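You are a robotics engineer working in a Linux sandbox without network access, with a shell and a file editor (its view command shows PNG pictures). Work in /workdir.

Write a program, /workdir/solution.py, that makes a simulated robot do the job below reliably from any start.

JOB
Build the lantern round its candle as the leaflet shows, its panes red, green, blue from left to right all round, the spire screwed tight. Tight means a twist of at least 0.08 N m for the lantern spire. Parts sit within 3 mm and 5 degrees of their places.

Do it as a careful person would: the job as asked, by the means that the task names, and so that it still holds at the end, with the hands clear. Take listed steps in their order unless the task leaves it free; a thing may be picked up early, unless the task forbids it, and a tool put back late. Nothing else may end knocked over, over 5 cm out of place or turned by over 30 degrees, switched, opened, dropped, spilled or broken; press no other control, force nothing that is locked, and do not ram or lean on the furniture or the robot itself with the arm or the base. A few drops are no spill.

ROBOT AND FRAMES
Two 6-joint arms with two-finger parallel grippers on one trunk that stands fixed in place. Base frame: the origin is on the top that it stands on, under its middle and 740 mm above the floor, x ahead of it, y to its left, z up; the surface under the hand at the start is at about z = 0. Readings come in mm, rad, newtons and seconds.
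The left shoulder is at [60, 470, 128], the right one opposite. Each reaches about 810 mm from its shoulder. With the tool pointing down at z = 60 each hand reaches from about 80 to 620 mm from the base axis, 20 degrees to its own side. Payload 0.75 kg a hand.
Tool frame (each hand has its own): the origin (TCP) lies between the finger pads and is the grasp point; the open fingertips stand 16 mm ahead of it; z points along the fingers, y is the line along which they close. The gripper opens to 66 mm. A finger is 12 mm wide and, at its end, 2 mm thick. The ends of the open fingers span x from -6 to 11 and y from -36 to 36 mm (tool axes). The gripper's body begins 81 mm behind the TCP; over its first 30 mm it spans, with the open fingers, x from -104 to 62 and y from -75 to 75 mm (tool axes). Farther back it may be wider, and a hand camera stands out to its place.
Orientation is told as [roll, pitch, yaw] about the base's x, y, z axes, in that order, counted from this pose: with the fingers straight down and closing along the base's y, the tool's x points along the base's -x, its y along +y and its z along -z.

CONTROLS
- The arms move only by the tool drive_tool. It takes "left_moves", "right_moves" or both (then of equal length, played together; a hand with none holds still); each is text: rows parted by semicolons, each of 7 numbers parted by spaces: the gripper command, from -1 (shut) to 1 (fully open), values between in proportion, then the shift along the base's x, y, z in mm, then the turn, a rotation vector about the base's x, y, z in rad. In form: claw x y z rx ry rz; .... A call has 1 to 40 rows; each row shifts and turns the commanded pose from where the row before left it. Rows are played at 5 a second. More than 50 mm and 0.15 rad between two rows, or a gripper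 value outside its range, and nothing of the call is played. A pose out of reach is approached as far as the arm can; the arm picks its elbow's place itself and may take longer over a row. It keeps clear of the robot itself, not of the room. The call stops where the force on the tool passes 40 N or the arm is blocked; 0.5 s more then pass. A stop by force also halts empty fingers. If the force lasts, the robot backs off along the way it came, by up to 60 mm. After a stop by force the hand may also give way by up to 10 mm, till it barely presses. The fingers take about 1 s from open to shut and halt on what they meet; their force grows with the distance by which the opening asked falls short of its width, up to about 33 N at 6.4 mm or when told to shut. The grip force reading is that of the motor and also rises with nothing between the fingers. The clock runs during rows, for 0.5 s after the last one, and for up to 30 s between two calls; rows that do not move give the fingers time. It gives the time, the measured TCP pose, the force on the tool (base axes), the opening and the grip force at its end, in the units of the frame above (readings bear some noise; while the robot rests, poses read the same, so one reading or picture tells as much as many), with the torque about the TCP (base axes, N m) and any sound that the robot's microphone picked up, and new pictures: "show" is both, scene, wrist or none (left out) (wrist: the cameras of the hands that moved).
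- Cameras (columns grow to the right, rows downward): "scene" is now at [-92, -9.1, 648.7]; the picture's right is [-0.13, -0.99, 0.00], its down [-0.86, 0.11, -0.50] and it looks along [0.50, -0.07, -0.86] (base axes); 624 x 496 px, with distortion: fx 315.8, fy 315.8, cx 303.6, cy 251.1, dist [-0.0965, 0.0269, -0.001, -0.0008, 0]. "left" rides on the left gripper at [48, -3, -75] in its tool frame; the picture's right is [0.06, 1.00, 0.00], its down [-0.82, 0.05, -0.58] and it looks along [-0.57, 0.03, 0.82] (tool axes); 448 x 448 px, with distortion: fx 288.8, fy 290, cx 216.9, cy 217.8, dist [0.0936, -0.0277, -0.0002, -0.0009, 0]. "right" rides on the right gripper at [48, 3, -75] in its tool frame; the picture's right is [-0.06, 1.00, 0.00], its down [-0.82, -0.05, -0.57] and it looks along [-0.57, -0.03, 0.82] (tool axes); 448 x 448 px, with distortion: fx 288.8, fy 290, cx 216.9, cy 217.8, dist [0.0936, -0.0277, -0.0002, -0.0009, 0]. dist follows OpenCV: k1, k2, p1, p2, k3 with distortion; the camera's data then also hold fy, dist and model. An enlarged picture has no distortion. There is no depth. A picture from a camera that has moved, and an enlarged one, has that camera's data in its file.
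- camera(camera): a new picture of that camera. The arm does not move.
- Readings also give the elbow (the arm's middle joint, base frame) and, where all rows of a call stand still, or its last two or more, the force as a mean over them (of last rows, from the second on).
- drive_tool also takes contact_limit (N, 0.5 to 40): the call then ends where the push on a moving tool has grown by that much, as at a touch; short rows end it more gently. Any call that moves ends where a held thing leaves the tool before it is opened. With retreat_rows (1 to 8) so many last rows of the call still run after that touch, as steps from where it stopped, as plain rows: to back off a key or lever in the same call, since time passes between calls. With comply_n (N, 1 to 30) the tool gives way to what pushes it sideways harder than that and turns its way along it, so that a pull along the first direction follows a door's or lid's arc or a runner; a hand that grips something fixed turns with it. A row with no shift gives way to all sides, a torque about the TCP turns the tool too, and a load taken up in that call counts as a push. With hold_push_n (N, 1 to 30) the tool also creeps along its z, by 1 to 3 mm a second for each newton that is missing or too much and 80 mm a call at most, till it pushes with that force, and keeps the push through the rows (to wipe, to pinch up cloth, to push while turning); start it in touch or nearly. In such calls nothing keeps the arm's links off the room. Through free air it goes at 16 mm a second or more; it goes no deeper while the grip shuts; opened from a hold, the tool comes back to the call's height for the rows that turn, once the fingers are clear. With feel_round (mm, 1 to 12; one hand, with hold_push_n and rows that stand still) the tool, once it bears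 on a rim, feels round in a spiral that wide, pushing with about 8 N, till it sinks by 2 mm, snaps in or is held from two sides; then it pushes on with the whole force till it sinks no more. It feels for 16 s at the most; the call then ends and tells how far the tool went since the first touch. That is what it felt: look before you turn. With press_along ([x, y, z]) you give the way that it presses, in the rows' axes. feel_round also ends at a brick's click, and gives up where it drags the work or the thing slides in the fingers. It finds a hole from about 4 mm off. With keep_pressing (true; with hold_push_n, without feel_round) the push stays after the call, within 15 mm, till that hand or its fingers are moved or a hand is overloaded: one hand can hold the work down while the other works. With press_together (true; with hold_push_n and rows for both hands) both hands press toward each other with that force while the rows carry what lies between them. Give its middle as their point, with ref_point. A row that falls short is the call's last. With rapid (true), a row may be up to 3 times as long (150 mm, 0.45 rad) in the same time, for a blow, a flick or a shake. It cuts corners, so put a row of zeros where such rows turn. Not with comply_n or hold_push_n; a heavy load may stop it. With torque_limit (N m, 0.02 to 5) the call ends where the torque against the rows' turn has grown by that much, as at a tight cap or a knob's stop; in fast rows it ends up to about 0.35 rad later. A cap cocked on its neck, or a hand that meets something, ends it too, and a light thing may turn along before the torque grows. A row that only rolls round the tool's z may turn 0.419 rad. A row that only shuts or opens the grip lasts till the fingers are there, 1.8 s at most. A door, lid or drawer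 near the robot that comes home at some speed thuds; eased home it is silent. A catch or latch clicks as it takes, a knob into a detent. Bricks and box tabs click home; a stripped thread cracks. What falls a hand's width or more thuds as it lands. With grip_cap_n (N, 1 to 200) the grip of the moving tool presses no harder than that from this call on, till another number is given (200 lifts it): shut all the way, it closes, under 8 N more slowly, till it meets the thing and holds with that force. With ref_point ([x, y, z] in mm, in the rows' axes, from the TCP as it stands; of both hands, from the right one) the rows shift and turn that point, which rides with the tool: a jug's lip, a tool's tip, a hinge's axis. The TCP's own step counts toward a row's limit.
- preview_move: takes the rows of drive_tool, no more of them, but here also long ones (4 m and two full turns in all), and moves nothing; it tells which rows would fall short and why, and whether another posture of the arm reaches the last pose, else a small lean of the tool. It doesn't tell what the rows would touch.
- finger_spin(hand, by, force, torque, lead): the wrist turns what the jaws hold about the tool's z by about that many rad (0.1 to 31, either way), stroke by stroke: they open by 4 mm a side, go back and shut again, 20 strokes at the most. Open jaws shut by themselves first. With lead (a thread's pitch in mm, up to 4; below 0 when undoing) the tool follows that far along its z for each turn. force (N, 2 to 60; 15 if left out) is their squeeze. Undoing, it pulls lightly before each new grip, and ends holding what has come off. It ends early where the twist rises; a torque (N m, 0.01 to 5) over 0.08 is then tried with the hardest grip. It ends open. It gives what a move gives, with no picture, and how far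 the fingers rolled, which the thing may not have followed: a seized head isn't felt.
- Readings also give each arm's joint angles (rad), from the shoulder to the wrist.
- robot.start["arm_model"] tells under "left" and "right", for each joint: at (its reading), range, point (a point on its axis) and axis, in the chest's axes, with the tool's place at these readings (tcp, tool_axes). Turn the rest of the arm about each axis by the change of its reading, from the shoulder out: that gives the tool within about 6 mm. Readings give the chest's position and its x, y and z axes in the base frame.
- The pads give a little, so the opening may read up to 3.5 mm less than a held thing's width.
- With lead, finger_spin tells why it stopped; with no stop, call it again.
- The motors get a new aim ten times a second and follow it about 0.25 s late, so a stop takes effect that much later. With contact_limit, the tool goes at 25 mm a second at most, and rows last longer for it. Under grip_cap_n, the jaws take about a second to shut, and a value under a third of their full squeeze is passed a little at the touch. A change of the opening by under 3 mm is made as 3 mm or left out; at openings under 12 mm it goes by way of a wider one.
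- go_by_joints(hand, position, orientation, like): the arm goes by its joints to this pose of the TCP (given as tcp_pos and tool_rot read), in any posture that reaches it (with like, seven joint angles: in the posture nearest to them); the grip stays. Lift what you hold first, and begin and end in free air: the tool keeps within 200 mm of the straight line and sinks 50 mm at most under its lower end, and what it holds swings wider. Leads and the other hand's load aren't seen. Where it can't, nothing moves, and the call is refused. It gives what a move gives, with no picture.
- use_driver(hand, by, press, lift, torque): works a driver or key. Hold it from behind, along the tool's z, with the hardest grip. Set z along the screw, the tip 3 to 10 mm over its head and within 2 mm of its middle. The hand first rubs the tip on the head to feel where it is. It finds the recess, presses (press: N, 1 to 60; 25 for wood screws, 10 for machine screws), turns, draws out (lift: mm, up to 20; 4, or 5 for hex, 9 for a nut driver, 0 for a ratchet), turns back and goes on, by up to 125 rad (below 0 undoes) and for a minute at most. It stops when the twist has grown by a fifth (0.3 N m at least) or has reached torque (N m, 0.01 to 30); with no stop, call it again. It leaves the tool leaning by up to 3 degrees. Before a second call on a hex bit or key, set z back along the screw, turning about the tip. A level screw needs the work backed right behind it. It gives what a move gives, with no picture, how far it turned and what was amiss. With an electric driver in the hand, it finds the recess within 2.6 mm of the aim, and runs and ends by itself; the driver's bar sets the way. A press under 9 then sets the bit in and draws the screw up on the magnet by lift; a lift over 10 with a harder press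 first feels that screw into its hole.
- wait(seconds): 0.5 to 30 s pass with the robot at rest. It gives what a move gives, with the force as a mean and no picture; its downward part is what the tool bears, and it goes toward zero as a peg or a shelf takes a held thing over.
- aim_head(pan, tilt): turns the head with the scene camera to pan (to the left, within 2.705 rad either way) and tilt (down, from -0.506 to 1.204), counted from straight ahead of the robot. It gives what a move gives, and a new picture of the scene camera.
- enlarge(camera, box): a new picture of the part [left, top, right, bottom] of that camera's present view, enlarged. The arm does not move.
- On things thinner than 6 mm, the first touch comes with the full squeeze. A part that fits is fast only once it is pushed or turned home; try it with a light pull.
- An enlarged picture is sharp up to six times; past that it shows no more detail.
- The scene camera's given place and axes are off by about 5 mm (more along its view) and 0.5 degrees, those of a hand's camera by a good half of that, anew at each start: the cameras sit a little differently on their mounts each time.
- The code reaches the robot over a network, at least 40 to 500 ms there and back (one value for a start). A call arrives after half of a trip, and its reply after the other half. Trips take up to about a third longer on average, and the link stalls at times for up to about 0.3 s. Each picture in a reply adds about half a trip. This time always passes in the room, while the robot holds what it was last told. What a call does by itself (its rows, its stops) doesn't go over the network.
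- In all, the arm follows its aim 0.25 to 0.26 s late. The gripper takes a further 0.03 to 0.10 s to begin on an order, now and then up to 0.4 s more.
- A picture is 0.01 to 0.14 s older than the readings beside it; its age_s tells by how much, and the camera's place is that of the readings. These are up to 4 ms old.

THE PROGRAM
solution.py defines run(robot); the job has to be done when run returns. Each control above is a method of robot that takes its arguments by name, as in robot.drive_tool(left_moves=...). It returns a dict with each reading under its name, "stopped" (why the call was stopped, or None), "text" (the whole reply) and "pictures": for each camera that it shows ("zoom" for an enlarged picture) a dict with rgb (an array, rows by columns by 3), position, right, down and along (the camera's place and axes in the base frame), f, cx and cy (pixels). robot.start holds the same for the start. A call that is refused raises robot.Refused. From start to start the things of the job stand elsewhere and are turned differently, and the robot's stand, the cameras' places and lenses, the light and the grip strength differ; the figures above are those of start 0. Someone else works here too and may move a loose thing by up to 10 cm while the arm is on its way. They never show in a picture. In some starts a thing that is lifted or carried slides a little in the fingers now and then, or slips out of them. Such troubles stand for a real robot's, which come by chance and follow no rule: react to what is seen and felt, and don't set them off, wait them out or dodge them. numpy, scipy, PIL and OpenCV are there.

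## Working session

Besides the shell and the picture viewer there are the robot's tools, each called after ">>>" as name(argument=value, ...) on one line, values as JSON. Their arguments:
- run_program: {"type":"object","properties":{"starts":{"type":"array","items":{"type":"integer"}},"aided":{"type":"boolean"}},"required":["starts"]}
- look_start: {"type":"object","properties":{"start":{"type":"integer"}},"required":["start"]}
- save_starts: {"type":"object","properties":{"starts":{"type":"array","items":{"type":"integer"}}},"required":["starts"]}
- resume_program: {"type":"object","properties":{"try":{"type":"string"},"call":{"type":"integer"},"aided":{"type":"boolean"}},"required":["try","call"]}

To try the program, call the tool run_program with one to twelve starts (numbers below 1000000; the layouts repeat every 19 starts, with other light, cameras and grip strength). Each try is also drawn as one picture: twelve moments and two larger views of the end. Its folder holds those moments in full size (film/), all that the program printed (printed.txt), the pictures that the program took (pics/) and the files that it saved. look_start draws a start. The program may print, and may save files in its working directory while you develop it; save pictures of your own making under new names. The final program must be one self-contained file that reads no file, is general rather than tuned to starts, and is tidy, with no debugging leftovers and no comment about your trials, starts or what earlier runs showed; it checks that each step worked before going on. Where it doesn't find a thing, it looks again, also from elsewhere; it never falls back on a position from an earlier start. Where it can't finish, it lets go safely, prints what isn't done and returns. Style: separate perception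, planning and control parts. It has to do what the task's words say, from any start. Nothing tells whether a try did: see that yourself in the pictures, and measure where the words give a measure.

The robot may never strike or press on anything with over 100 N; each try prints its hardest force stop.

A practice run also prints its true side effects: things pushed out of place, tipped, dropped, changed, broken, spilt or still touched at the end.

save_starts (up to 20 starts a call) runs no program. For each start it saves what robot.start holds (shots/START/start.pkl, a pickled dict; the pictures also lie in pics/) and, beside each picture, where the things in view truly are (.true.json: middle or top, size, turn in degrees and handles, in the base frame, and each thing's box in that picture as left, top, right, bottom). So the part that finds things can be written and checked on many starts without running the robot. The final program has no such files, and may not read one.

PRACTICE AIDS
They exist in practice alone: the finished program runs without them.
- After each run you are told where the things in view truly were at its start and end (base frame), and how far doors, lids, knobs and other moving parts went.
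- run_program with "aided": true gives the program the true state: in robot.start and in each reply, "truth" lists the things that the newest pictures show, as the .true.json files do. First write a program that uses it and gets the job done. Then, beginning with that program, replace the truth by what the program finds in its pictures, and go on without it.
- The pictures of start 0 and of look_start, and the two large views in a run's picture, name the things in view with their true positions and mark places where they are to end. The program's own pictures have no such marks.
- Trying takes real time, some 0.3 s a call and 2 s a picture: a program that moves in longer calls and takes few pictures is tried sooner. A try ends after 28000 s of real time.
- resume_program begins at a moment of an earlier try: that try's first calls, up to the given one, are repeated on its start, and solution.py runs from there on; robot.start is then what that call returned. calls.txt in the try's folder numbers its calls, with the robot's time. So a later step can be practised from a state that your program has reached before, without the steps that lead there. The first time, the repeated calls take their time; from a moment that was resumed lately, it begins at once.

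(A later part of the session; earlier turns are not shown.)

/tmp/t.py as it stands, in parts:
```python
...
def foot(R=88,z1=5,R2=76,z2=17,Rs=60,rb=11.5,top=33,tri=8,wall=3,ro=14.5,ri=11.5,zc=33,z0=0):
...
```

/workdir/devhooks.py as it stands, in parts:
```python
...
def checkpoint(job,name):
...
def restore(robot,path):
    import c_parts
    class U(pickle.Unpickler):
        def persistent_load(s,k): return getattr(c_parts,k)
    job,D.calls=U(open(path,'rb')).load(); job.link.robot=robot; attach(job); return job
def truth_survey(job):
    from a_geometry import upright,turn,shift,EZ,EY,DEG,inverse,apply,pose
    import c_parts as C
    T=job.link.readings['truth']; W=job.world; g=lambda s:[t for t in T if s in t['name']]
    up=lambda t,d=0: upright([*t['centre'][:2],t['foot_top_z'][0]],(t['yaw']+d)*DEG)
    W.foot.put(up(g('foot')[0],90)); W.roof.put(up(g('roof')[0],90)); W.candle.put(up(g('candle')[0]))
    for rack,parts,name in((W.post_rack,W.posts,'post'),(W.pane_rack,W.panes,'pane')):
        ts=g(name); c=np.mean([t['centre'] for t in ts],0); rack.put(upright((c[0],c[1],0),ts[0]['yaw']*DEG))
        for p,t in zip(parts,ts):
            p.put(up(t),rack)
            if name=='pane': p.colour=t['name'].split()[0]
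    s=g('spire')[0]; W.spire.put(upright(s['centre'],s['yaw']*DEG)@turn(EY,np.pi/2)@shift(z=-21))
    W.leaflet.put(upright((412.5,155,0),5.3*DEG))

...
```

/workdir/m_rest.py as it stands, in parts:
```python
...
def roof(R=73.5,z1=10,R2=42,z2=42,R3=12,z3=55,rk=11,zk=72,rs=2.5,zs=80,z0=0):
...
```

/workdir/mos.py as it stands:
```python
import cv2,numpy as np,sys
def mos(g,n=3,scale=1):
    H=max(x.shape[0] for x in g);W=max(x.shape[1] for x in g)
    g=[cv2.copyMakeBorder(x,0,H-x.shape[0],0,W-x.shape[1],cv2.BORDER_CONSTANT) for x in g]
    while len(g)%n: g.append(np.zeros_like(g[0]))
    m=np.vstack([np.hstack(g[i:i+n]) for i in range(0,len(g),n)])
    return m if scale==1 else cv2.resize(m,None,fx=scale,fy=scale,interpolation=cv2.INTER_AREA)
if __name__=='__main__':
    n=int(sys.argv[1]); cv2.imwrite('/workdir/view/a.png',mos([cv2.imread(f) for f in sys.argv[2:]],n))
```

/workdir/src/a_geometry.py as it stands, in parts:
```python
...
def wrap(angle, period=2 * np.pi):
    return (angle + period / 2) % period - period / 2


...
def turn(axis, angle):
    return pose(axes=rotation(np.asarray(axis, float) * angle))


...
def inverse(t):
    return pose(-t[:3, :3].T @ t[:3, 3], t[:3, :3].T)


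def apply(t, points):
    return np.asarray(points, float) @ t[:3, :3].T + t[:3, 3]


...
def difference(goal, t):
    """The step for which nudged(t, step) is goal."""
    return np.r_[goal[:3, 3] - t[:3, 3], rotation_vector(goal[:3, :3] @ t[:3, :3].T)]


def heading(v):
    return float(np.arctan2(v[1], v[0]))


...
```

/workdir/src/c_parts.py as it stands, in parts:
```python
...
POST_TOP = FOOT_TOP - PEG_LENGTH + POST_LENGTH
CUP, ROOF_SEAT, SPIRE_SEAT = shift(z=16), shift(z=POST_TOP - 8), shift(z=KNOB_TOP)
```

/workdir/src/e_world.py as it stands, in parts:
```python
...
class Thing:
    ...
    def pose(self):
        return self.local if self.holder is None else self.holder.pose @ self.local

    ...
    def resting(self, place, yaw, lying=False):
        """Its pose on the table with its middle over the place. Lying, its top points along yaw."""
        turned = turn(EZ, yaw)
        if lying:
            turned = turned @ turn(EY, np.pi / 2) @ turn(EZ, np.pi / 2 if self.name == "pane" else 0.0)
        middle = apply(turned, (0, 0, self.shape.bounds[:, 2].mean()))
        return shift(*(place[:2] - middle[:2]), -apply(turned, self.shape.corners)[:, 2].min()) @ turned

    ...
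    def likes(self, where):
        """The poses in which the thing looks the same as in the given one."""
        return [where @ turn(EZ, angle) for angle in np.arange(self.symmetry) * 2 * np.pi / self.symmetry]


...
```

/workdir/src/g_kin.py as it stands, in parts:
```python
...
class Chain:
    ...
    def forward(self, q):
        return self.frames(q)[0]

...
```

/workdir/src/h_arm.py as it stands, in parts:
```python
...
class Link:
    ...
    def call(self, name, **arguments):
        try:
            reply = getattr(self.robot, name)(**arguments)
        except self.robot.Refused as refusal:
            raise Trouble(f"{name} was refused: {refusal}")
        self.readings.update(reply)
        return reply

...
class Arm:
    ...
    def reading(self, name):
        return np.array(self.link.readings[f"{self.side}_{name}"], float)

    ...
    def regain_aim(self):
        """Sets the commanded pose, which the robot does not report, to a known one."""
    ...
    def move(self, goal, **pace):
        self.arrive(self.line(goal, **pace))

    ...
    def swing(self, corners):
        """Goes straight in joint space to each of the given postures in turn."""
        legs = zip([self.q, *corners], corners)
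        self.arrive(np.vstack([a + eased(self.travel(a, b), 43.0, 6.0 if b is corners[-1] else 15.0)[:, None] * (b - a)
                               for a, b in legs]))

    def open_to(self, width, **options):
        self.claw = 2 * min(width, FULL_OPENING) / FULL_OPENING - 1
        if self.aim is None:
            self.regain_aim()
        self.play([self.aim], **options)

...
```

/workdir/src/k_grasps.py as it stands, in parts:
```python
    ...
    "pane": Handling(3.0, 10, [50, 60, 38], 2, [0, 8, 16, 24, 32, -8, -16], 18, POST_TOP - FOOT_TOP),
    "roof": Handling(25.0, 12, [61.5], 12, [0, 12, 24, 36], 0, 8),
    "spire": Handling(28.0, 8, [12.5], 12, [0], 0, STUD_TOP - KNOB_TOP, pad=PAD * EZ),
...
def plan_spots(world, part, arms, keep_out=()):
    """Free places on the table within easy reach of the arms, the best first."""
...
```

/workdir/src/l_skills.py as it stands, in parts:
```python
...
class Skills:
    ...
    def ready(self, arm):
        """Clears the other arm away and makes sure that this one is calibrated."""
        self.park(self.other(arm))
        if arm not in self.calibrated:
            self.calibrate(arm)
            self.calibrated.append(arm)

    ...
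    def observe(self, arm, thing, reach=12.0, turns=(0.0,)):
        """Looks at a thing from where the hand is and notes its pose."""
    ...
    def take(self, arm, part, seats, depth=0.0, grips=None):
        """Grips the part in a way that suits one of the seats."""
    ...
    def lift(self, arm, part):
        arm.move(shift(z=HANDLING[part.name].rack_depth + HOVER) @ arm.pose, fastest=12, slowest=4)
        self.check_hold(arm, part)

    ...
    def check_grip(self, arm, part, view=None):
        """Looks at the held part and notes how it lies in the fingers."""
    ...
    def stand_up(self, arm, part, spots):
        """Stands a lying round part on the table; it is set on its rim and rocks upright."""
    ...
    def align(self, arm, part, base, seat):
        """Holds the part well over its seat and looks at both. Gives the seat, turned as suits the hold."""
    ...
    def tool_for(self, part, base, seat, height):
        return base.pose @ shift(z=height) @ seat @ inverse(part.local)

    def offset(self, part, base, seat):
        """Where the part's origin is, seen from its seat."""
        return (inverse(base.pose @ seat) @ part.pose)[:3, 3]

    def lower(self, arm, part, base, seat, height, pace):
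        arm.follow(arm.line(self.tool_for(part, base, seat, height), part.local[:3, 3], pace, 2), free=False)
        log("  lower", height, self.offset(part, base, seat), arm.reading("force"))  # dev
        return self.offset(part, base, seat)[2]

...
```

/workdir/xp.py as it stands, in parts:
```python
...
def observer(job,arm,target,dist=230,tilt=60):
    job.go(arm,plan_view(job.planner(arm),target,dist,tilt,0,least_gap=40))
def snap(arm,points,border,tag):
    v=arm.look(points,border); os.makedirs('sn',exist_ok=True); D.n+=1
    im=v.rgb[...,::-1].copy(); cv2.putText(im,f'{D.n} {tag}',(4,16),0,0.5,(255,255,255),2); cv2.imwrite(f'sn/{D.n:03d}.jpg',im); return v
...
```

```bash
cd /workdir && cat runs/023_start0/log.txt; python3 mos.py 2 runs/023_start0/sn/*.jpg
```

```text
 243.9 c131 [1] pane sup 0.87 n 161 [ 1.13 -4.76 -1.49 -0.58 -0.35 -0.54]
 247.2 c132 at pane [ 1.38  0.16  0.26  0.27 -0.18 -0.09] tilt 0.62
 248.5 c133 width 1.80
 252.9 c136 [2] held pane sup 1.00 n 169 [-0.3  -0.04  0.79  0.15 -0.24  0.13]
 252.9 c137 [3] foot sup 0.96 n 1285 [ 0.27 -1.69 -0.27  0.53  0.05 -0.17]
 255.8 c138   over [  0.12  -0.17 102.62]
 257.7 c139   lower 89.00 [-0.42  0.58 88.15] [2.  5.1 2.1]
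 257.7 c140 [4] held pane sup 1.00 n 168 [ 0.18  0.17  1.3   0.08 -0.31  0.34]
 257.7 c140   seen [-0.66  0.52 89.45]
 261.6 c141   lower 1.00 [-0.07 -0.26  0.89] [1.2 0.4 3.3]
 264.9 c144 [5] pane sup 0.95 n 53 [-0.84 -0.38 -0.79 -0.03  0.09  0.17]
 264.9 c144   seated [ 0.92 -0.04 -0.79]
 268.4 c146 [6] pane sup 0.79 n 201 [ 3.87  2.08 -0.83 -0.21 -0.1  -1.06]
 271.6 c147 at pane [ 0.48  0.    1.    0.19  0.05 -0.09] tilt 0.05
 272.9 c148 width 1.80
 278.0 c151 [7] held pane sup 0.95 n 160 [-0.24 -7.15 -2.03 -0.17  0.07 -0.29]
 278.0 c152 [8] foot sup 0.82 n 987 [ 0.54  0.4  -0.62 -0.03 -0.11 -0.07]
 280.4 c153   over [  0.23  -0.03 103.03]
 282.5 c154   lower 89.00 [ 0.69 -0.39 88.7 ] [ 4.1 10.2  1.8]
 282.5 c155 [9] held pane sup 0.92 n 121 [-0.14  0.79  4.07  1.25 -0.26  0.62]
 282.5 c155   seen [-0.1  -0.56 92.77]
 285.9 c156   lower 29.00 [ 0.76 -0.51 26.28] [1.  2.6 2.8]
 289.0 c159 [10] pane sup 0.96 n 54 [-0.29 -2.46 -1.55  0.2   0.    0.57]
 289.0 c159   seated [ 2.47 -0.17 -1.54]
 292.6 c161 [11] pane sup 0.96 n 217 [ 3.01 -5.48 -1.32  0.72 -0.44 -1.47]
 296.0 c162 at pane [-1.43 -0.22  0.9   0.27 -0.1   0.47] tilt 9.13
 297.3 c163 width 1.80
 303.0 c166 [12] held pane sup 0.96 n 158 [-1.08 -0.19  2.6  -0.08 -0.01  0.78]
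 303.0 c167 [13] foot sup 0.87 n 1072 [-0.35 -0.9   0.57  0.01 -0.02 -0.11]
 305.7 c168   over [  0.79  -0.69 101.44]
 306.8 c169   over [  0.88  -0.57 100.52]
 307.8 c170   over [ 0.58 -1.06 99.42]
 309.4 c171   lower 89.00 [-0.77 -0.4  89.17] [-0.3  5.6  2.7]
 309.4 c172 [14] held pane sup 0.96 n 157 [ 0.81  0.41 -0.69  0.32 -0.41 -0.24]
 309.4 c172   seen [-1.67 -0.39 88.48]
 313.3 c173   lower 3.00 [-0.97  0.43  0.64] [0.1 1.2 2.6]
 316.5 c176 [15] pane sup 0.81 n 60 [-1.98 -1.25  3.83 -0.07  0.06 -0.85]
 316.5 c176   seated [2.32 0.2  3.84]
 323.3 c178 [16] pane sup 0.85 n 247 [ 0.27 -2.95  1.99 -0.37  0.25 -0.96]
 326.6 c179 at pane [ 1.11 -0.05  0.46  0.32 -0.37 -0.14] tilt 7.97
 327.8 c180 width 1.80
 339.9 c184 [17] held pane sup 0.94 n 154 [-2.92  1.77 -7.   -0.04 -0.19  0.62]
 339.9 c185 [18] foot sup 0.78 n 929 [ 0.05  0.66  0.82  0.12 -0.1   0.07]
 342.4 c186   over [ -1.9   -1.27 102.2 ]
 343.6 c187   over [ -0.15  -1.07 100.81]
 344.8 c188   over [-0.37 -0.07 98.5 ]
 346.4 c189   lower 89.00 [-0.18  0.14 88.96] [ 3.8 12.6  3.9]
 346.4 c190 [19] held pane sup 0.94 n 149 [-0.85  0.63 -0.18 -0.18 -0.15 -0.28]
 346.4 c190   seen [ 0.88  0.07 88.78]
 350.2 c191   lower 7.00 [-0.23  0.04  4.37] [-0.3  2.3  2.6]
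 353.1 c194 [20] pane sup 1.00 n 52 [ 3.6  -2.03 -4.37 -0.04 -0.14 -0.37]
 353.1 c194   seated [-4.12 -0.21 -4.37]
 353.1 c196 [22] foot sup 0.82 n 955 [-0.09 -0.31 -0.76 -0.09  0.26 -0.09]
 353.1 c196 CHECKPOINT panes call 196
 358.3 c198 [23] roof sup 0.85 n 445 [-0.62 -4.79  0.78  0.51 -0.27 -0.21]
 361.2 c199 at roof [-0.32  1.53 -2.05 -0.15  0.11  0.36] tilt 0.40
 362.4 c200 width 25.00
 370.5 c203 [24] held roof sup 0.79 n 269 [ 2.37  1.11  2.59 -0.03 -0.23 -0.28]
 374.9 c204   over [-1.07 -0.12 12.79]
 375.9 c205   over [-1.26  0.49 12.62]
 377.1 c206   over [0.19 0.6  8.81]
 378.7 c207   lower 1 [ 0.33  0.61 -0.57] [2.2 9.5 2.9]
 378.7 c208 [25] held roof sup 0.82 n 279 [-0.    0.01 -0.04 -0.01 -0.05  0.01]
 378.7 c208   seen [ 0.32  0.61 -0.61]
 380.2 c209   lower -1.00 [-0.12  0.39 -0.91] [2.8 9.4 3.3]
 383.2 c212 [26] roof sup 0.79 n 371 [ 0.5   0.1  -1.17 -0.03 -0.12  0.2 ]
 383.2 c212   seated [-0.12  0.5  -1.17]
 383.2 c213 CHECKPOINT roof call 213
```

View /workdir/view/a.png

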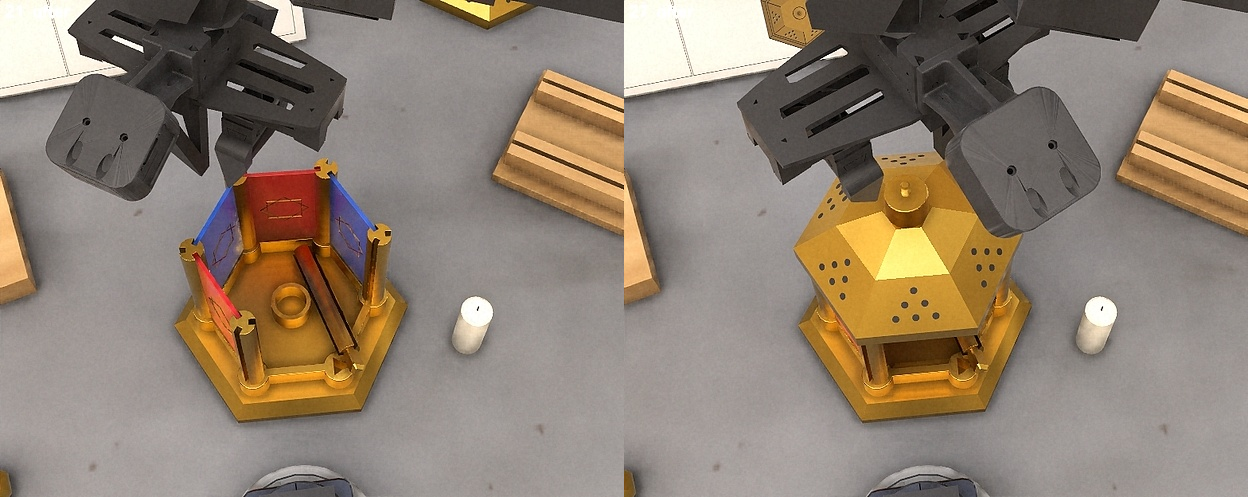

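```bash
cd /workdir && sed -i 's/shift(z=POST_TOP - 8)/shift(z=POST_TOP - 9)/' src/c_parts.py && sed -i 's/\[61.5\], 12, \[0, 12, 24, 36\], 0, 8)/[61.5], 12, [0, 12, 24, 36], 0, 9)/' src/k_grasps.py && cat > solution.py <<'E'
import sys; sys.path[:0]=['/workdir','/workdir/src']
from xp import *
def run(robot):
    job=restore(robot,'/workdir/runs/023_start0/ck/roof.pkl'); W=job.world; L,R=job.arms
    box=lambda:apply(W.foot.pose,[[-60,-60,130],[60,60,260],[60,-60,260],[-60,60,130]])
    sp=W.spire
    job.ready(L)
    spots=plan_spots(W,sp,[L,R]); log(spots)
    job.stand_up(L,sp,spots)
    checkpoint(job,'stood')
    job.ready(R)
    job.take(R,sp,sp.likes(W.roof.pose@SPIRE_SEAT),9.5); job.lift(R,sp)
    seat=job.align(R,sp,W.roof,SPIRE_SEAT); job.seat=seat
    observer(job,L,apply(W.roof.pose,(0,0,80)),200,75)
    checkpoint(job,'over')
    pts=apply(W.roof.pose,[[0,0,60],[0,0,120]])
    for height in (8, 5, 3):
        R.move(job.tool_for(sp,W.roof,seat,9.5+height),point=sp.local[:3,3],fastest=8,slowest=2)
        log("  over",job.offset(sp,W.roof,seat))
        if np.linalg.norm(job.offset(sp,W.roof,seat)[:2])<0.7: break
    snap(L,pts,15,'over')
    job.lower(R,sp,W.roof,seat,2.5,3)
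    snap(L,pts,15,'peck')
    r=job.link.call('finger_spin',hand='right',by=12.0,force=15,torque=0.12,lead=1.0); log(r['text'])
    log(job.offset(sp,W.roof,seat))
    snap(L,pts,15,'spun')
    r=job.link.call('finger_spin',hand='right',by=25.0,force=15,torque=0.12,lead=1.0); log(r['text'])
    log(job.offset(sp,W.roof,seat))
    snap(L,pts,15,'spun')
E
```

```text
(no output)
```

>>> resume_program(try="023_start0", call=213, aided=false)

```text
start 0: the program crashed; ended at 399 s after 3 calls; force stops 0; side effects: none; picture: runs/024_start0/film.png
truly, at the start (base frame, mm): lantern foot middle [207.0, 67.0, 17.0], turned -107.0 degrees; candle stub middle [135.0, -138.0, 30.0], turned -128.0 degrees; lantern post middle [204.0, 327.0, 66.0], turned 15.0 degrees; lantern post middle [219.0, 269.0, 66.0], turned 15.0 degrees; lantern post middle [234.0, 211.0, 66.0], turned 15.0 degrees; lantern post middle [262.0, 343.0, 66.0], turned 15.0 degrees; lantern post middle [277.0, 285.0, 66.0], turned 15.0 degrees; lantern post middle [292.0, 227.0, 66.0], turned 15.0 degrees; red pane middle [219.0, -301.0, 57.0], turned -124.0 degrees; green pane middle [231.0, -408.0, 57.0], turned -124.0 degrees; blue pane middle [264.0, -233.0, 57.0], turned -124.0 degrees; red pane middle [322.0, -271.0, 57.0], turned -124.0 degrees; green pane middle [173.0, -369.0, 57.0], turned -124.0 degrees; blue pane middle [277.0, -340.0, 57.0], turned -124.0 degrees; lantern roof middle [499.0, -228.0, 40.0], turned 82.0 degrees; lantern spire middle [79.0, 208.0, 14.0], turned -166.0 degrees
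truly, at the end (base frame, mm): lantern foot middle [170.0, -11.0, 17.0], turned -122.0 degrees; candle stub middle [135.0, -138.0, 30.0], turned -128.0 degrees; lantern post middle [119.0, 21.0, 73.0], turned 28.0 degrees; lantern post middle [160.0, -37.0, 35.0], turned -115.0 degrees; lantern post middle [167.0, -71.0, 73.0], turned 28.0 degrees; lantern post middle [171.0, 50.0, 73.0], turned -32.0 degrees; lantern post middle [223.0, 17.0, 73.0], turned 28.0 degrees; lantern post middle [220.0, -43.0, 73.0], turned -32.0 degrees; green pane middle [231.0, -408.0, 57.0], turned -125.0 degrees; blue pane middle [193.0, -57.0, 80.0], turned -153.0 degrees; green pane middle [174.0, -369.0, 57.0], turned -125.0 degrees; lantern roof middle [169.0, -11.0, 160.0], turned 178.0 degrees; lantern spire middle [79.0, 208.0, 14.0], turned -166.0 degrees; post block middle [248.0, 277.0, 13.0], turned -75.0 degrees; pane block middle [249.0, -321.0, 14.0], turned -125.0 degrees
Traceback (most recent call last):
  File "solution.py", line 9, in run
    job.stand_up(L,sp,spots)
    ~~~~~~~~~~~~^^^^^^^^^^^^
  File "/workdir/src/l_skills.py", line 165, in stand_up
    self.take(arm, part, places, grips=lying_grips(part, (55, 48, 42, 62)))
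    ~~~~~~~~~^^^^^^^^^^^^^^^^^^^^^^^^^^^^^^^^^^^^^^^^^^^^^^^^^^^^^^^^^^^^^^
  File "/workdir/src/l_skills.py", line 99, in take
    self.observe(arm, part, turns=np.array(turns) * DEG)
    ~~~~~~~~~~~~^^^^^^^^^^^^^^^^^^^^^^^^^^^^^^^^^^^^^^^^
  File "/workdir/src/l_skills.py", line 82, in observe
    raise Lost(thing)
l_skills.Lost: the spire is not where it was
```

```bash
cd /workdir && cat runs/024_start0/log.txt; python3 mos.py 2 runs/024_start0/ov/*.jpg
```

```text
 391.2 c214 [array([320.,   0.]), array([ 80., 105.]), array([320.,  45.])]
 398.4 c216 [1] spire sup 0.16 n 50 [-1.52 11.2   1.56 -0.06  0.2   2.1 ]
```

View /workdir/view/a.png

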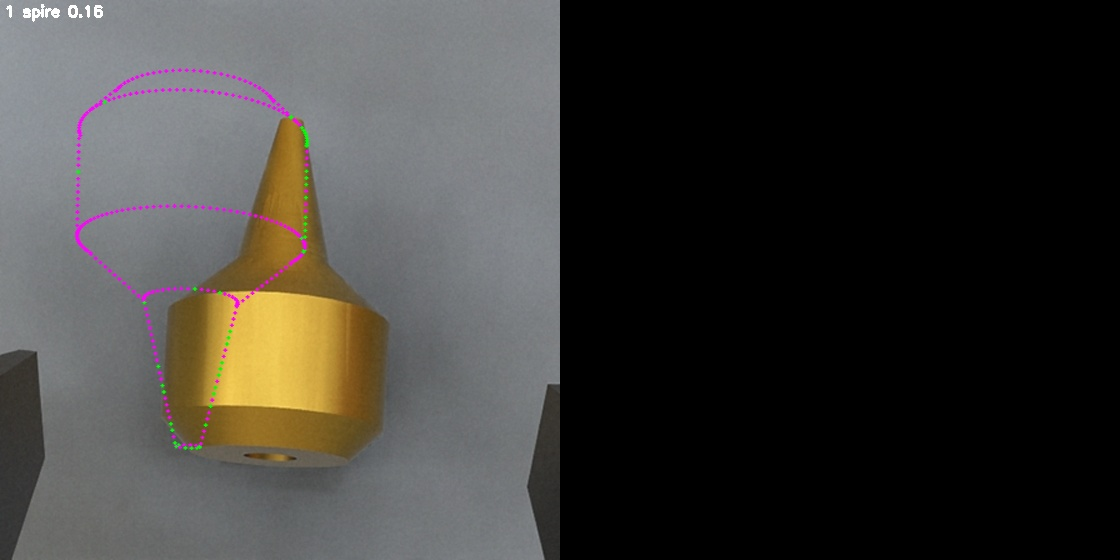

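```bash
cd /workdir && sed -i 's/    sp=W.spire$/    sp=W.spire; sp.put(sp.resting(sp.middle,heading(-sp.pose[:3,2]),True))/' solution.py && sed -i "s/W.spire.put(upright(s\['centre'\],s\['yaw'\]\*DEG)/W.spire.put(upright(s['centre'],(s['yaw']+180)*DEG)/" devhooks.py
```

```text
(no output)
```

>>> resume_program(try="023_start0", call=213, aided=false)

```text
start 0: the program crashed; ended at 430 s after 13 calls; force stops 0; side effects: none; picture: runs/025_start0/film.png
truly, at the start (base frame, mm): lantern foot middle [207.0, 67.0, 17.0], turned -107.0 degrees; candle stub middle [135.0, -138.0, 30.0], turned -128.0 degrees; lantern post middle [204.0, 327.0, 66.0], turned 15.0 degrees; lantern post middle [219.0, 269.0, 66.0], turned 15.0 degrees; lantern post middle [234.0, 211.0, 66.0], turned 15.0 degrees; lantern post middle [262.0, 343.0, 66.0], turned 15.0 degrees; lantern post middle [277.0, 285.0, 66.0], turned 15.0 degrees; lantern post middle [292.0, 227.0, 66.0], turned 15.0 degrees; red pane middle [219.0, -301.0, 57.0], turned -124.0 degrees; green pane middle [231.0, -408.0, 57.0], turned -124.0 degrees; blue pane middle [264.0, -233.0, 57.0], turned -124.0 degrees; red pane middle [322.0, -271.0, 57.0], turned -124.0 degrees; green pane middle [173.0, -369.0, 57.0], turned -124.0 degrees; blue pane middle [277.0, -340.0, 57.0], turned -124.0 degrees; lantern roof middle [499.0, -228.0, 40.0], turned 82.0 degrees; lantern spire middle [79.0, 208.0, 14.0], turned -166.0 degrees
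truly, at the end (base frame, mm): lantern foot middle [170.0, -11.0, 17.0], turned -122.0 degrees; candle stub middle [135.0, -138.0, 30.0], turned -128.0 degrees; lantern post middle [119.0, 21.0, 73.0], turned 28.0 degrees; lantern post middle [160.0, -37.0, 35.0], turned -115.0 degrees; lantern post middle [167.0, -71.0, 73.0], turned 28.0 degrees; lantern post middle [171.0, 50.0, 73.0], turned -32.0 degrees; green pane middle [231.0, -408.0, 57.0], turned -125.0 degrees; green pane middle [174.0, -369.0, 57.0], turned -125.0 degrees; lantern roof middle [169.0, -11.0, 160.0], turned 178.0 degrees; lantern spire middle [78.0, 103.0, 21.0], turned 156.0 degrees; pane block middle [249.0, -321.0, 14.0], turned -125.0 degrees; post block middle [248.0, 277.0, 13.0], turned -75.0 degrees; leaflet middle [505.0, 167.0, 133.0], turned -84.0 degrees
Traceback (most recent call last):
  File "solution.py", line 12, in run
    job.take(R,sp,sp.likes(W.roof.pose@SPIRE_SEAT),9.5); job.lift(R,sp)
    ~~~~~~~~^^^^^^^^^^^^^^^^^^^^^^^^^^^^^^^^^^^^^^^^^^^
  File "/workdir/src/l_skills.py", line 93, in take
    raise Trouble(f"the {arm.side} arm has no grasp for the {part.name}")
e_world.Trouble: the right arm has no grasp for the spire
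```

```bash
cd /workdir && cut -c1-900 runs/025_start0/log.txt; ls runs/025_start0/sn runs/025_start0/ov/*.jpg
```

```text
 391.3 c214 [array([320.,   0.]), array([ 80., 105.]), array([320.,  45.])]
 399.4 c216 [1] spire sup 0.85 n 234 [ 0.71 -0.81  0.44 -0.01  0.05 -0.36]
 403.1 c217 at spire [ 0.47 -1.65  0.11 -0.21 -0.18  0.15] tilt 41.94
 404.1 c218 width 26.80
 415.2 c221 [2] held spire sup 0.80 n 178 [-0.23 -0.11  0.37 -0.02  0.28  0.2 ]
 417.7 c222   down [-1.67 -1.72 -0.32 -0.35  0.38  0.01] [-0.8 -1.4  4.1]
 420.4 c225 [3] spire sup 0.80 n 225 [-3.35  1.72  0.07 -0.07  0.06 -4.17]
 420.4 c225 CHECKPOINT stood call 225
runs/025_start0/ov/001.jpg
runs/025_start0/ov/002.jpg
runs/025_start0/ov/003.jpgls: cannot access 'runs/025_start0/sn': No such file or directory
```

```bash
cd /workdir && sed -i 's/spots=plan_spots(W,sp,\[L,R\]); log(spots)/spots=plan_spots(W,sp,[L,R])[:1]; log(spots)/' solution.py
```

```text
(no output)
```

>>> resume_program(try="023_start0", call=213, aided=false)

```text
start 0: the program crashed; ended at 455 s after 22 calls; force stops 0; side effects: fanous spire is still touched; picture: runs/026_start0/film.png
truly, at the start (base frame, mm): lantern foot middle [207.0, 67.0, 17.0], turned -107.0 degrees; candle stub middle [135.0, -138.0, 30.0], turned -128.0 degrees; lantern post middle [204.0, 327.0, 66.0], turned 15.0 degrees; lantern post middle [219.0, 269.0, 66.0], turned 15.0 degrees; lantern post middle [234.0, 211.0, 66.0], turned 15.0 degrees; lantern post middle [262.0, 343.0, 66.0], turned 15.0 degrees; lantern post middle [277.0, 285.0, 66.0], turned 15.0 degrees; lantern post middle [292.0, 227.0, 66.0], turned 15.0 degrees; red pane middle [219.0, -301.0, 57.0], turned -124.0 degrees; green pane middle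 [231.0, -408.0, 57.0], turned -124.0 degrees; blue pane middle [264.0, -233.0, 57.0], turned -124.0 degrees; red pane middle [322.0, -271.0, 57.0], turned -124.0 degrees; green pane middle [173.0, -369.0, 57.0], turned -124.0 degrees; blue pane middle [277.0, -340.0, 57.0], turned -124.0 degrees; lantern roof middle [499.0, -228.0, 40.0], turned 82.0 degrees; lantern spire middle [79.0, 208.0, 14.0], turned -166.0 degrees
truly, at the end (base frame, mm): lantern foot middle [170.0, -11.0, 17.0], turned -122.0 degrees; candle stub middle [135.0, -138.0, 30.0], turned -128.0 degrees; lantern post middle [119.0, 21.0, 73.0], turned 28.0 degrees; lantern post middle [160.0, -37.0, 35.0], turned -115.0 degrees; lantern post middle [167.0, -71.0, 73.0], turned 28.0 degrees; lantern post middle [171.0, 50.0, 73.0], turned -32.0 degrees; green pane middle [231.0, -408.0, 57.0], turned -125.0 degrees; green pane middle [174.0, -369.0, 57.0], turned -125.0 degrees; lantern roof middle [169.0, -11.0, 160.0], turned 178.0 degrees; lantern spire middle [169.0, -20.0, 269.0], turned 115.0 degrees; post block middle [248.0, 277.0, 13.0], turned -75.0 degrees; pane block middle [249.0, -321.0, 14.0], turned -125.0 degrees; leaflet middle [505.0, 167.0, 133.0], turned -84.0 degrees
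Traceback (most recent call last):
  File "solution.py", line 14, in run
    observer(job,L,apply(W.roof.pose,(0,0,80)),200,75)
    ~~~~~~~~^^^^^^^^^^^^^^^^^^^^^^^^^^^^^^^^^^^^^^^^^^
  File "/workdir/xp.py", line 6, in observer
    job.go(arm,plan_view(job.planner(arm),target,dist,tilt,0,least_gap=40))
    ~~~~~~^^^^^^^^^^^^^^^^^^^^^^^^^^^^^^^^^^^^^^^^^^^^^^^^^^^^^^^^^^^^^^^^^
  File "/workdir/src/l_skills.py", line 38, in go
    raise Trouble(f"the {arm.side} arm has no posture for this")
e_world.Trouble: the left arm has no posture for this
```

```bash
cd /workdir && cut -c1-900 runs/026_start0/log.txt; python3 mos.py 4 runs/026_start0/sn/*.jpg
```

```text
 391.2 c214 [array([320.,   0.])]
 398.8 c216 [1] spire sup 0.85 n 234 [ 0.97 -0.79  0.41 -0.    0.   -0.33]
 402.3 c217 at spire [ 0.79 -1.49  0.02 -0.23 -0.13 -0.28] tilt 41.93
 403.5 c218 width 26.80
 426.4 c222 [2] held spire sup 0.86 n 190 [-0.25  0.47 -0.12  0.28  0.34  0.38]
 428.6 c223   down [-0.37 -0.82  0.12  0.12 -0.05  0.3 ] [ 0.5 -0.6  4. ]
 431.2 c226 [3] spire sup 0.81 n 229 [-0.2   4.42  0.99 -0.21  0.06  4.88]
 431.2 c226 CHECKPOINT stood call 226
 444.1 c229 [4] spire sup 0.82 n 234 [ 1.33 -2.49  0.28  0.44  0.03  2.29]
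 447.1 c230 at spire [ 1.86 -1.06 -1.41 -0.46  0.21 -0.11] tilt 0.37
 448.3 c231 width 27.60
 454.0 c234 [5] held spire sup 0.80 n 162 [-0.25 -0.46  3.3   0.23 -0.29 -0.15]
 454.0 c235 [6] roof sup 0.83 n 331 [-0.59 -0.4  -1.21 -0.07 -0.    0.22][ WARN:0@0.009] global loadsave.cpp:275 findDecoder imread_('runs/026_start0/sn/*.jpg'): can't open/read file: check file path/integrity
Traceback (most recent call last):
  File "/workdir/mos.py", line 9, in <module>
    n=int(sys.argv[1]); cv2.imwrite('/workdir/view/a.png',mos([cv2.imread(f) for f in sys.argv[2:]],n))
                                                          ~~~^^^^^^^^^^^^^^^^^^^^^^^^^^^^^^^^^^^^^^^^^
  File "/workdir/mos.py", line 3, in mos
    H=max(x.shape[0] for x in g);W=max(x.shape[1] for x in g)
  File "/workdir/mos.py", line 3, in <genexpr>
    H=max(x.shape[0] for x in g);W=max(x.shape[1] for x in g)
          ^^^^^^^
AttributeError: 'NoneType' object has no attribute 'shape'
```

```bash
cd /workdir && sed -i '/observer(job,L/d; s/snap(L,pts,15,/scene_snap(job,pts,25,/' solution.py
```

```text
(no output)
```

>>> resume_program(try="023_start0", call=213, aided=false)

```text
start 0: the program ran to its end; ended at 594 s after 30 calls; force stops 0; side effects: none; picture: runs/027_start0/film.png
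truly, at the start (base frame, mm): lantern foot middle [207.0, 67.0, 17.0], turned -107.0 degrees; candle stub middle [135.0, -138.0, 30.0], turned -128.0 degrees; lantern post middle [204.0, 327.0, 66.0], turned 15.0 degrees; lantern post middle [219.0, 269.0, 66.0], turned 15.0 degrees; lantern post middle [234.0, 211.0, 66.0], turned 15.0 degrees; lantern post middle [262.0, 343.0, 66.0], turned 15.0 degrees; lantern post middle [277.0, 285.0, 66.0], turned 15.0 degrees; lantern post middle [292.0, 227.0, 66.0], turned 15.0 degrees; red pane middle [219.0, -301.0, 57.0], turned -124.0 degrees; green pane middle [231.0, -408.0, 57.0], turned -124.0 degrees; blue pane middle [264.0, -233.0, 57.0], turned -124.0 degrees; red pane middle [322.0, -271.0, 57.0], turned -124.0 degrees; green pane middle [173.0, -369.0, 57.0], turned -124.0 degrees; blue pane middle [277.0, -340.0, 57.0], turned -124.0 degrees; lantern roof middle [499.0, -228.0, 40.0], turned 82.0 degrees; lantern spire middle [79.0, 208.0, 14.0], turned -166.0 degrees
truly, at the end (base frame, mm): lantern foot middle [170.0, -11.0, 17.0], turned -122.0 degrees; candle stub middle [135.0, -138.0, 30.0], turned -128.0 degrees; lantern post middle [120.0, 20.0, 73.0], turned 28.0 degrees; lantern post middle [160.0, -37.0, 35.0], turned -116.0 degrees; lantern post middle [167.0, -70.0, 73.0], turned 28.0 degrees; lantern post middle [172.0, 49.0, 73.0], turned -31.0 degrees; green pane middle [231.0, -408.0, 57.0], turned -125.0 degrees; green pane middle [174.0, -369.0, 57.0], turned -125.0 degrees; lantern roof middle [171.0, -9.0, 160.0], turned 172.0 degrees; lantern spire middle [171.0, -9.0, 215.0], turned -170.0 degrees; post block middle [248.0, 277.0, 13.0], turned -75.0 degrees; pane block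 middle [249.0, -321.0, 14.0], turned -125.0 degrees; leaflet middle [505.0, 167.0, 133.0], turned -84.0 degrees
```

```bash
cd /workdir && tail -n +9 runs/027_start0/log.txt | cut -c1-500; python3 mos.py 4 runs/027_start0/sn/*.jpg
```

```text
 444.6 c229 [4] spire sup 0.84 n 239 [ 1.69 -2.44  0.01  0.44  0.02  2.16]
 447.5 c230 at spire [ 2.22 -1.09 -1.42 -0.38 -0.02 -0.14] tilt 0.19
 448.8 c231 width 28.00
 454.8 c234 [5] held spire sup 0.83 n 185 [-0.59 -0.93  3.54  0.5   0.09  0.28]
 454.8 c235 [6] roof sup 0.84 n 332 [-0.66 -0.32 -0.87  0.06  0.03  0.18]
 454.8 c235 CHECKPOINT over call 235
 458.0 c236   over [ 0.36  0.23 12.72]
 459.8 c238   lower 2.50 [0.6  1.14 4.52] [3.  9.8 5.8]
 522.5 c240 time_s: 522.5
left_tcp_pos: [255.0, 475.4, 303.8]
left_tool_rot: [0.026, -0.007, -0.024]
left_force: [1.0, 0.3, -0.5]
left_mean force: [0.54, 0.07, 0.16]
left_wrist_torque: [0.03, 0.01, 0.01]
left_width: 39.6
left_grip_force: 0.1
left_joint angles: [-0.002, -0.51, 0.0, 1.794, -0.028, 1.85, -0.035]
left_elbow: [-34.2, 469.9, 418.9]
right_tcp_pos: [167.3, -9.1, 217.1]
right_tool_rot: [-0.035, 0.045, -1.259]
right_force: [-0.4, 0.1, 1.2]
right_mean force: [-0.16, 0.09, 1.16]
right_wrist_torque: [-0.08, -0.01, 0.03]
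right_width: 66.0
right_grip_force: 0.1
right_joint angles: [1.319, 0.396, 0.0, 1.058, 0.054, 1.665, 2.583]
right_elbow: [103.0, -304.8, 382.2]
chest position: [0.1, -0.0, 128.0]
chest axes: [[1.0, 0.0, 0.0], [0.0, 1.0, 0.0], [0.0, 0.0, 1.0]]
head pan, tilt: [-0.133, 1.045]
fingers rolled: 6.318
strokes: 7
 522.5 c240 [-1.69  3.68  9.24]
 594.1 c242 time_s: 594.1
left_tcp_pos: [254.7, 475.4, 304.1]
left_tool_rot: [0.026, -0.009, -0.026]
left_force: [-0.1, 0.8, 0.0]
left_mean force: [0.04, -0.16, -0.08]
left_wrist_torque: [-0.03, -0.03, 0.02]
left_width: 39.6
left_grip_force: 0.1
left_joint angles: [-0.002, -0.511, 0.0, 1.794, -0.028, 1.85, -0.035]
left_elbow: [-35.1, 470.1, 419.0]
right_tcp_pos: [165.1, -10.9, 221.8]
right_tool_rot: [-0.043, 0.04, -1.257]
right_force: [-0.7, -0.9, -0.2]
right_mean force: [-0.65, -1.63, -0.57]
right_wrist_torque: [-0.2, 0.02, 0.02]
right_width: 63.6
right_grip_force: 0.1
right_joint angles: [1.321, 0.398, 0.0, 1.04, 0.059, 1.691, 2.583]
right_elbow: [102.3, -304.1, 381.8]
chest position: [0.1, -0.0, 128.0]
chest axes: [[1.0, 0.0, 0.0], [0.0, 1.0, 0.0], [0.0, 0.0, 1.0]]
head pan, tilt: [-0.133, 1.045]
fingers rolled: 5.149
strokes: 6
 594.1 c242 [-1.09  0.76 13.9 ]
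```

View /workdir/view/a.png

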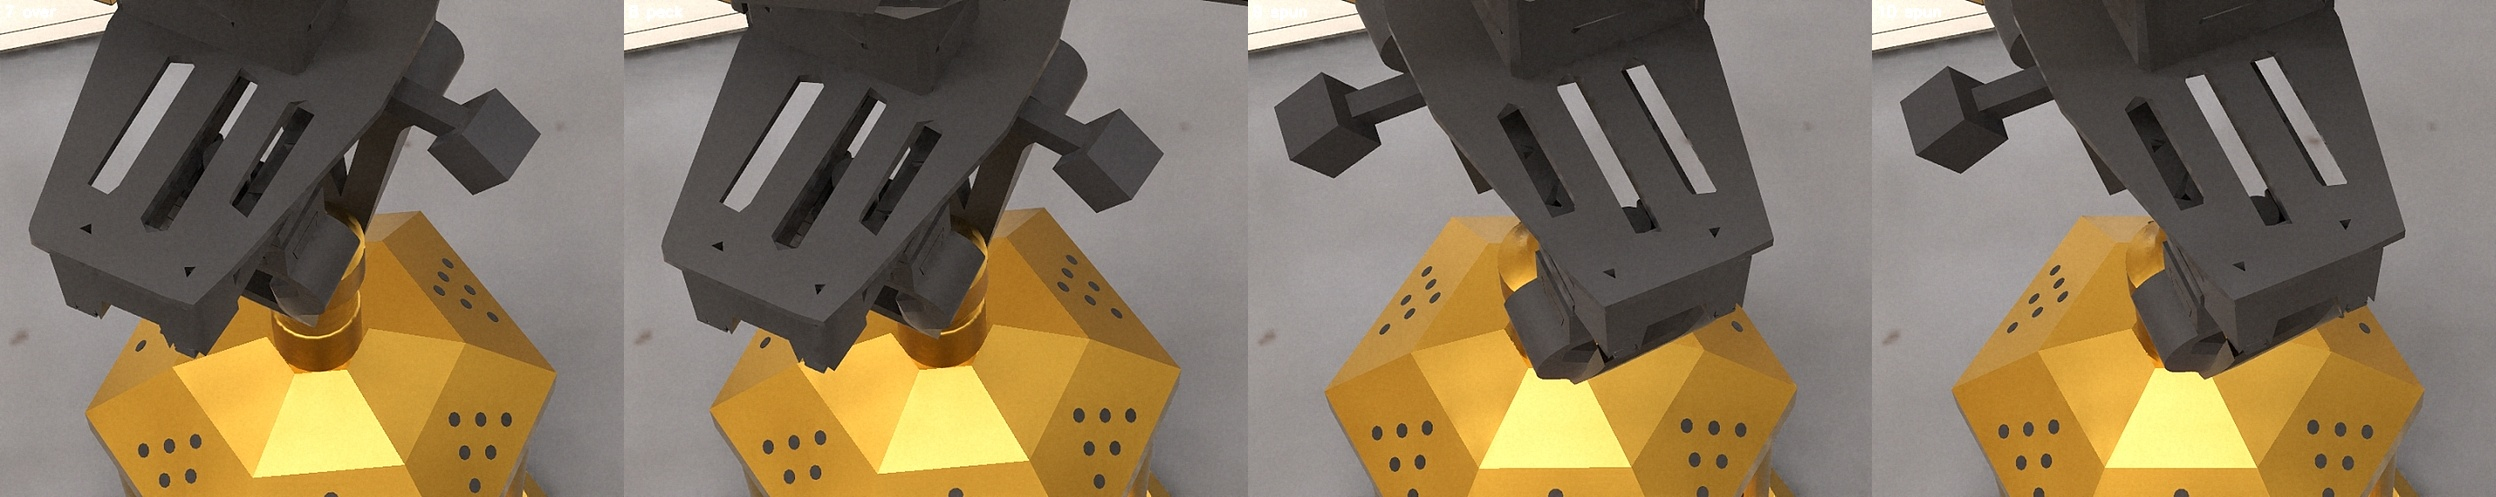

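```bash
cd /workdir && tail -8 runs/027_start0/calls.txt | cut -c1-300; ls runs/027_start0 runs/027_start0/film
```

```text
236 458.0 s drive_tool
237 458.1 s enlarge
238 459.8 s drive_tool
239 460.0 s enlarge
240 522.5 s finger_spin
241 522.6 s enlarge
242 594.1 s finger_spin
243 594.2 s enlarge
runs/027_start0:
calls.txt
ck
film
film.png
lag.pkl
log.txt
ov
pics
printed.txt
sn
solution.py

runs/027_start0/film:
00_384s.png
01_405s.png
02_405s.png
03_427s.png
04_427s.png
05_450s.png
06_450s.png
07_523s.png
08_523s.png
09_594s.png
10_594s.png
11_594s.png
```

```bash
cd /workdir
cat > solution.py <<'E'
import sys; sys.path[:0]=['/workdir','/workdir/src']
from xp import *
def roll(arm,angle,per,**o):
    if arm.aim is None: arm.regain_aim()
    aim=arm.aim; n=int(np.ceil(abs(angle)/per)); z=arm.chain.forward(aim)[:3,2]*angle/n
    arm.aim=None
    r=arm.link.call('drive_tool',**{arm.side+'_moves':';'.join([' '.join(f'{v:.6f}' for v in (arm.claw,0,0,0,*z))]*n)},**o)
    if not r['stopped']: arm.aim=aim+(0,0,0,0,0,angle)
    return r
def extra(r): return [l for l in r['text'].split('\n') if not l.startswith(('left_','right_','chest','head','time'))]
def run(robot):
    job=restore(robot,'/workdir/runs/023_start0/ck/roof.pkl'); W=job.world; L,R=job.arms
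    sp=W.spire; sp.put(sp.resting(sp.middle,heading(-sp.pose[:3,2]),True))
    job.ready(L)
    job.stand_up(L,sp,plan_spots(W,sp,[L,R])[:1])
    job.ready(R)
    job.take(R,sp,sp.likes(W.roof.pose@SPIRE_SEAT),9.5); job.lift(R,sp)
    seat=job.align(R,sp,W.roof,SPIRE_SEAT)
    # turn the wrist back to the start of its range
    R.swing([R.q*(1,1,1,1,1,0)+(0,0,0,0,0,-1.5)]); job.check_grip(R,sp); job.observe(R,W.roof)
    seat=min([SPIRE_SEAT@turn(EZ,a) for a in np.arange(72)*5*DEG],key=lambda s:np.linalg.norm(difference(W.roof.pose@s,sp.pose)[3:]))
    for height in (8, 5, 3):
        R.move(job.tool_for(sp,W.roof,seat,9.5+height),point=sp.local[:3,3],fastest=8,slowest=2)
        log("  over",job.offset(sp,W.roof,seat),'in hand',sp.local[:3,3])
        if np.linalg.norm(job.offset(sp,W.roof,seat)[:2])<0.7: break
    job.lower(R,sp,W.roof,seat,2.5,3)
    checkpoint(job,'on')
    def state(tag):
        try:
            job.observe(R,W.roof,reach=5,turns=np.array([-5,0,5])*DEG); job.observe(R,sp,reach=5)
        except Lost as e: log(e)
        log(tag,'spire in roof',job.offset(sp,W.roof,SPIRE_SEAT),'in hand',apply(inverse(R.pose),sp.pose[:3,3]),'roof',difference(W.roof.pose,W.foot.pose@ROOF_SEAT)[:3],wrap(heading(W.roof.pose[:3,0])-heading(W.foot.pose[:3,0]),SIXTH)/DEG)
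    for k in range(14):
        r=roll(R,3.0,0.15 if k==0 else 0.3,torque_limit=0.1); log('turned',R.q[5],r['stopped'],R.reading('wrist_torque'),R.reading('force'),R.width,R.reading('grip_force'))
        if k==0: sp.put(sp.pose,W.roof)
        R.open_to(38)
        roll(R,-1.5-R.q[5],0.4)
        if k%2==0 or r['stopped']: state(k)
        if r['stopped']: break
        R.open_to(0,grip_cap_n=10)
    checkpoint(job,'spun')
    for k in range(2):
        r=job.link.call('finger_spin',hand='right',by=6.0,force=15,torque=0.12,lead=0.8); log(r['stopped'],extra(r),[k for k in r if not k.startswith(('left_','right_'))]); R.aim=None
        state('fs')
        if r['stopped']: break
E
```

```text
(no output)
```

>>> resume_program(try="023_start0", call=213, aided=false)

```text
start 0: the program crashed; ended at 456 s after 20 calls; force stops 0; side effects: none; picture: runs/028_start0/film.png
truly, at the start (base frame, mm): lantern foot middle [207.0, 67.0, 17.0], turned -107.0 degrees; candle stub middle [135.0, -138.0, 30.0], turned -128.0 degrees; lantern post middle [204.0, 327.0, 66.0], turned 15.0 degrees; lantern post middle [219.0, 269.0, 66.0], turned 15.0 degrees; lantern post middle [234.0, 211.0, 66.0], turned 15.0 degrees; lantern post middle [262.0, 343.0, 66.0], turned 15.0 degrees; lantern post middle [277.0, 285.0, 66.0], turned 15.0 degrees; lantern post middle [292.0, 227.0, 66.0], turned 15.0 degrees; red pane middle [219.0, -301.0, 57.0], turned -124.0 degrees; green pane middle [231.0, -408.0, 57.0], turned -124.0 degrees; blue pane middle [264.0, -233.0, 57.0], turned -124.0 degrees; red pane middle [322.0, -271.0, 57.0], turned -124.0 degrees; green pane middle [173.0, -369.0, 57.0], turned -124.0 degrees; blue pane middle [277.0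, -340.0, 57.0], turned -124.0 degrees; lantern roof middle [499.0, -228.0, 40.0], turned 82.0 degrees; lantern spire middle [79.0, 208.0, 14.0], turned -166.0 degrees
truly, at the end (base frame, mm): lantern foot middle [170.0, -11.0, 17.0], turned -122.0 degrees; candle stub middle [135.0, -138.0, 30.0], turned -128.0 degrees; lantern post middle [119.0, 21.0, 73.0], turned 28.0 degrees; lantern post middle [160.0, -37.0, 35.0], turned -115.0 degrees; lantern post middle [167.0, -71.0, 73.0], turned 28.0 degrees; lantern post middle [171.0, 50.0, 73.0], turned -32.0 degrees; green pane middle [231.0, -408.0, 57.0], turned -125.0 degrees; green pane middle [174.0, -369.0, 57.0], turned -125.0 degrees; lantern roof middle [169.0, -11.0, 160.0], turned 178.0 degrees; lantern spire middle [338.0, 78.0, 10.0], turned -124.0 degrees; leaflet middle [505.0, 167.0, 133.0], turned -84.0 degrees; post block middle [248.0, 277.0, 13.0], turned -75.0 degrees; pane block middle [249.0, -321.0, 14.0], turned -125.0 degrees
Traceback (most recent call last):
  File "solution.py", line 18, in run
    seat=job.align(R,sp,W.roof,SPIRE_SEAT)
  File "/workdir/src/l_skills.py", line 176, in align
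    arm.swing(self.planner(arm).route(over + (0, -0.07 if part.name == "spire" else -0.03, 0, 0, 0, 0)))
    ~~~~~~~~~^^^^^^^^^^^^^^^^^^^^^^^^^^^^^^^^^^^^^^^^^^^^^^^^^^^^^^^^^^^^^^^^^^^^^^^^^^^^^^^^^^^^^^^^^^^
  File "/workdir/src/h_arm.py", line 175, in swing
    self.arrive(np.vstack([a + eased(self.travel(a, b), 43.0, 6.0 if b is corners[-1] else 15.0)[:, None] * (b - a)
    ~~~~~~~~~~~^^^^^^^^^^^^^^^^^^^^^^^^^^^^^^^^^^^^^^^^^^^^^^^^^^^^^^^^^^^^^^^^^^^^^^^^^^^^^^^^^^^^^^^^^^^^^^^^^^^^
  File "/workdir/src/h_arm.py", line 161, in arrive
    raise Trouble(f"the {self.side} arm was held up ({self.link.readings['stopped']})")
e_world.Trouble: the right arm was held up (stopped in row 7 (right hand): the held thing left the tool; the commanded pose is now the measured one)
```

```bash
cd /workdir && tail -n +9 runs/028_start0/log.txt | grep -v ' sup ' | cut -c1-400
```

```text
 451.5 c231 width 27.80
 452.7 c233 STOPPED drive_tool stopped in row 7 (right hand): the held thing left the tool; the commanded pose is now the measured one
```

```bash
cd /workdir && cut -c1-200 runs/028_start0/log.txt; tail -5 runs/028_start0/calls.txt; tail -9 runs/027_start0/calls.txt >/dev/null; python3 - <<'E'
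import cv2,glob
from mos import mos
fs=sorted(glob.glob('runs/028_start0/film/*.png')); print(fs)
cv2.imwrite('view/a.png',mos([cv2.imread(f) for f in fs[-2:]],2,0.8))
E
```

```text
 399.0 c216 [1] spire sup 0.84 n 231 [ 0.96 -0.8   0.38  0.01 -0.04 -0.38]
 402.4 c217 at spire [ 0.79 -1.15  0.25 -0.2  -0.47 -0.13] tilt 41.54
 404.0 c218 width 26.80
 430.4 c222 [2] held spire sup 0.86 n 196 [-0.32  0.94 -0.29  0.44  0.55  0.67]
 432.4 c223   down [-0.08 -1.6  -0.04  0.05 -0.06  0.14] [0.4 0.3 5.1]
 435.1 c226 [3] spire sup 0.80 n 226 [-0.18  4.09  0.36 -0.13  0.06  3.25]
 447.4 c229 [4] spire sup 0.78 n 222 [ 1.51 -2.31  0.4   0.35  0.03  0.77]
 450.4 c230 at spire [ 1.63 -1.27 -2.64 -0.15  0.23 -0.04] tilt 0.32
 451.5 c231 width 27.80
 452.7 c233 STOPPED drive_tool stopped in row 7 (right hand): the held thing left the tool; the commanded pose is now the measured one
229 447.5 s enlarge
230 450.4 s drive_tool
231 451.5 s drive_tool
232 452.7 s drive_tool
233 456.4 s drive_tool
['runs/028_start0/film/00_384s.png', 'runs/028_start0/film/01_384s.png', 'runs/028_start0/film/02_404s.png', 'runs/028_start0/film/03_404s.png', 'runs/028_start0/film/04_404s.png', 'runs/028_start0/film/05_429s.png', 'runs/028_start0/film/06_429s.png', 'runs/028_start0/film/07_453s.png', 'runs/028_start0/film/08_453s.png', 'runs/028_start0/film/09_453s.png', 'runs/028_start0/film/10_456s.png', 'runs/028_start0/film/11_456s.png']
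```

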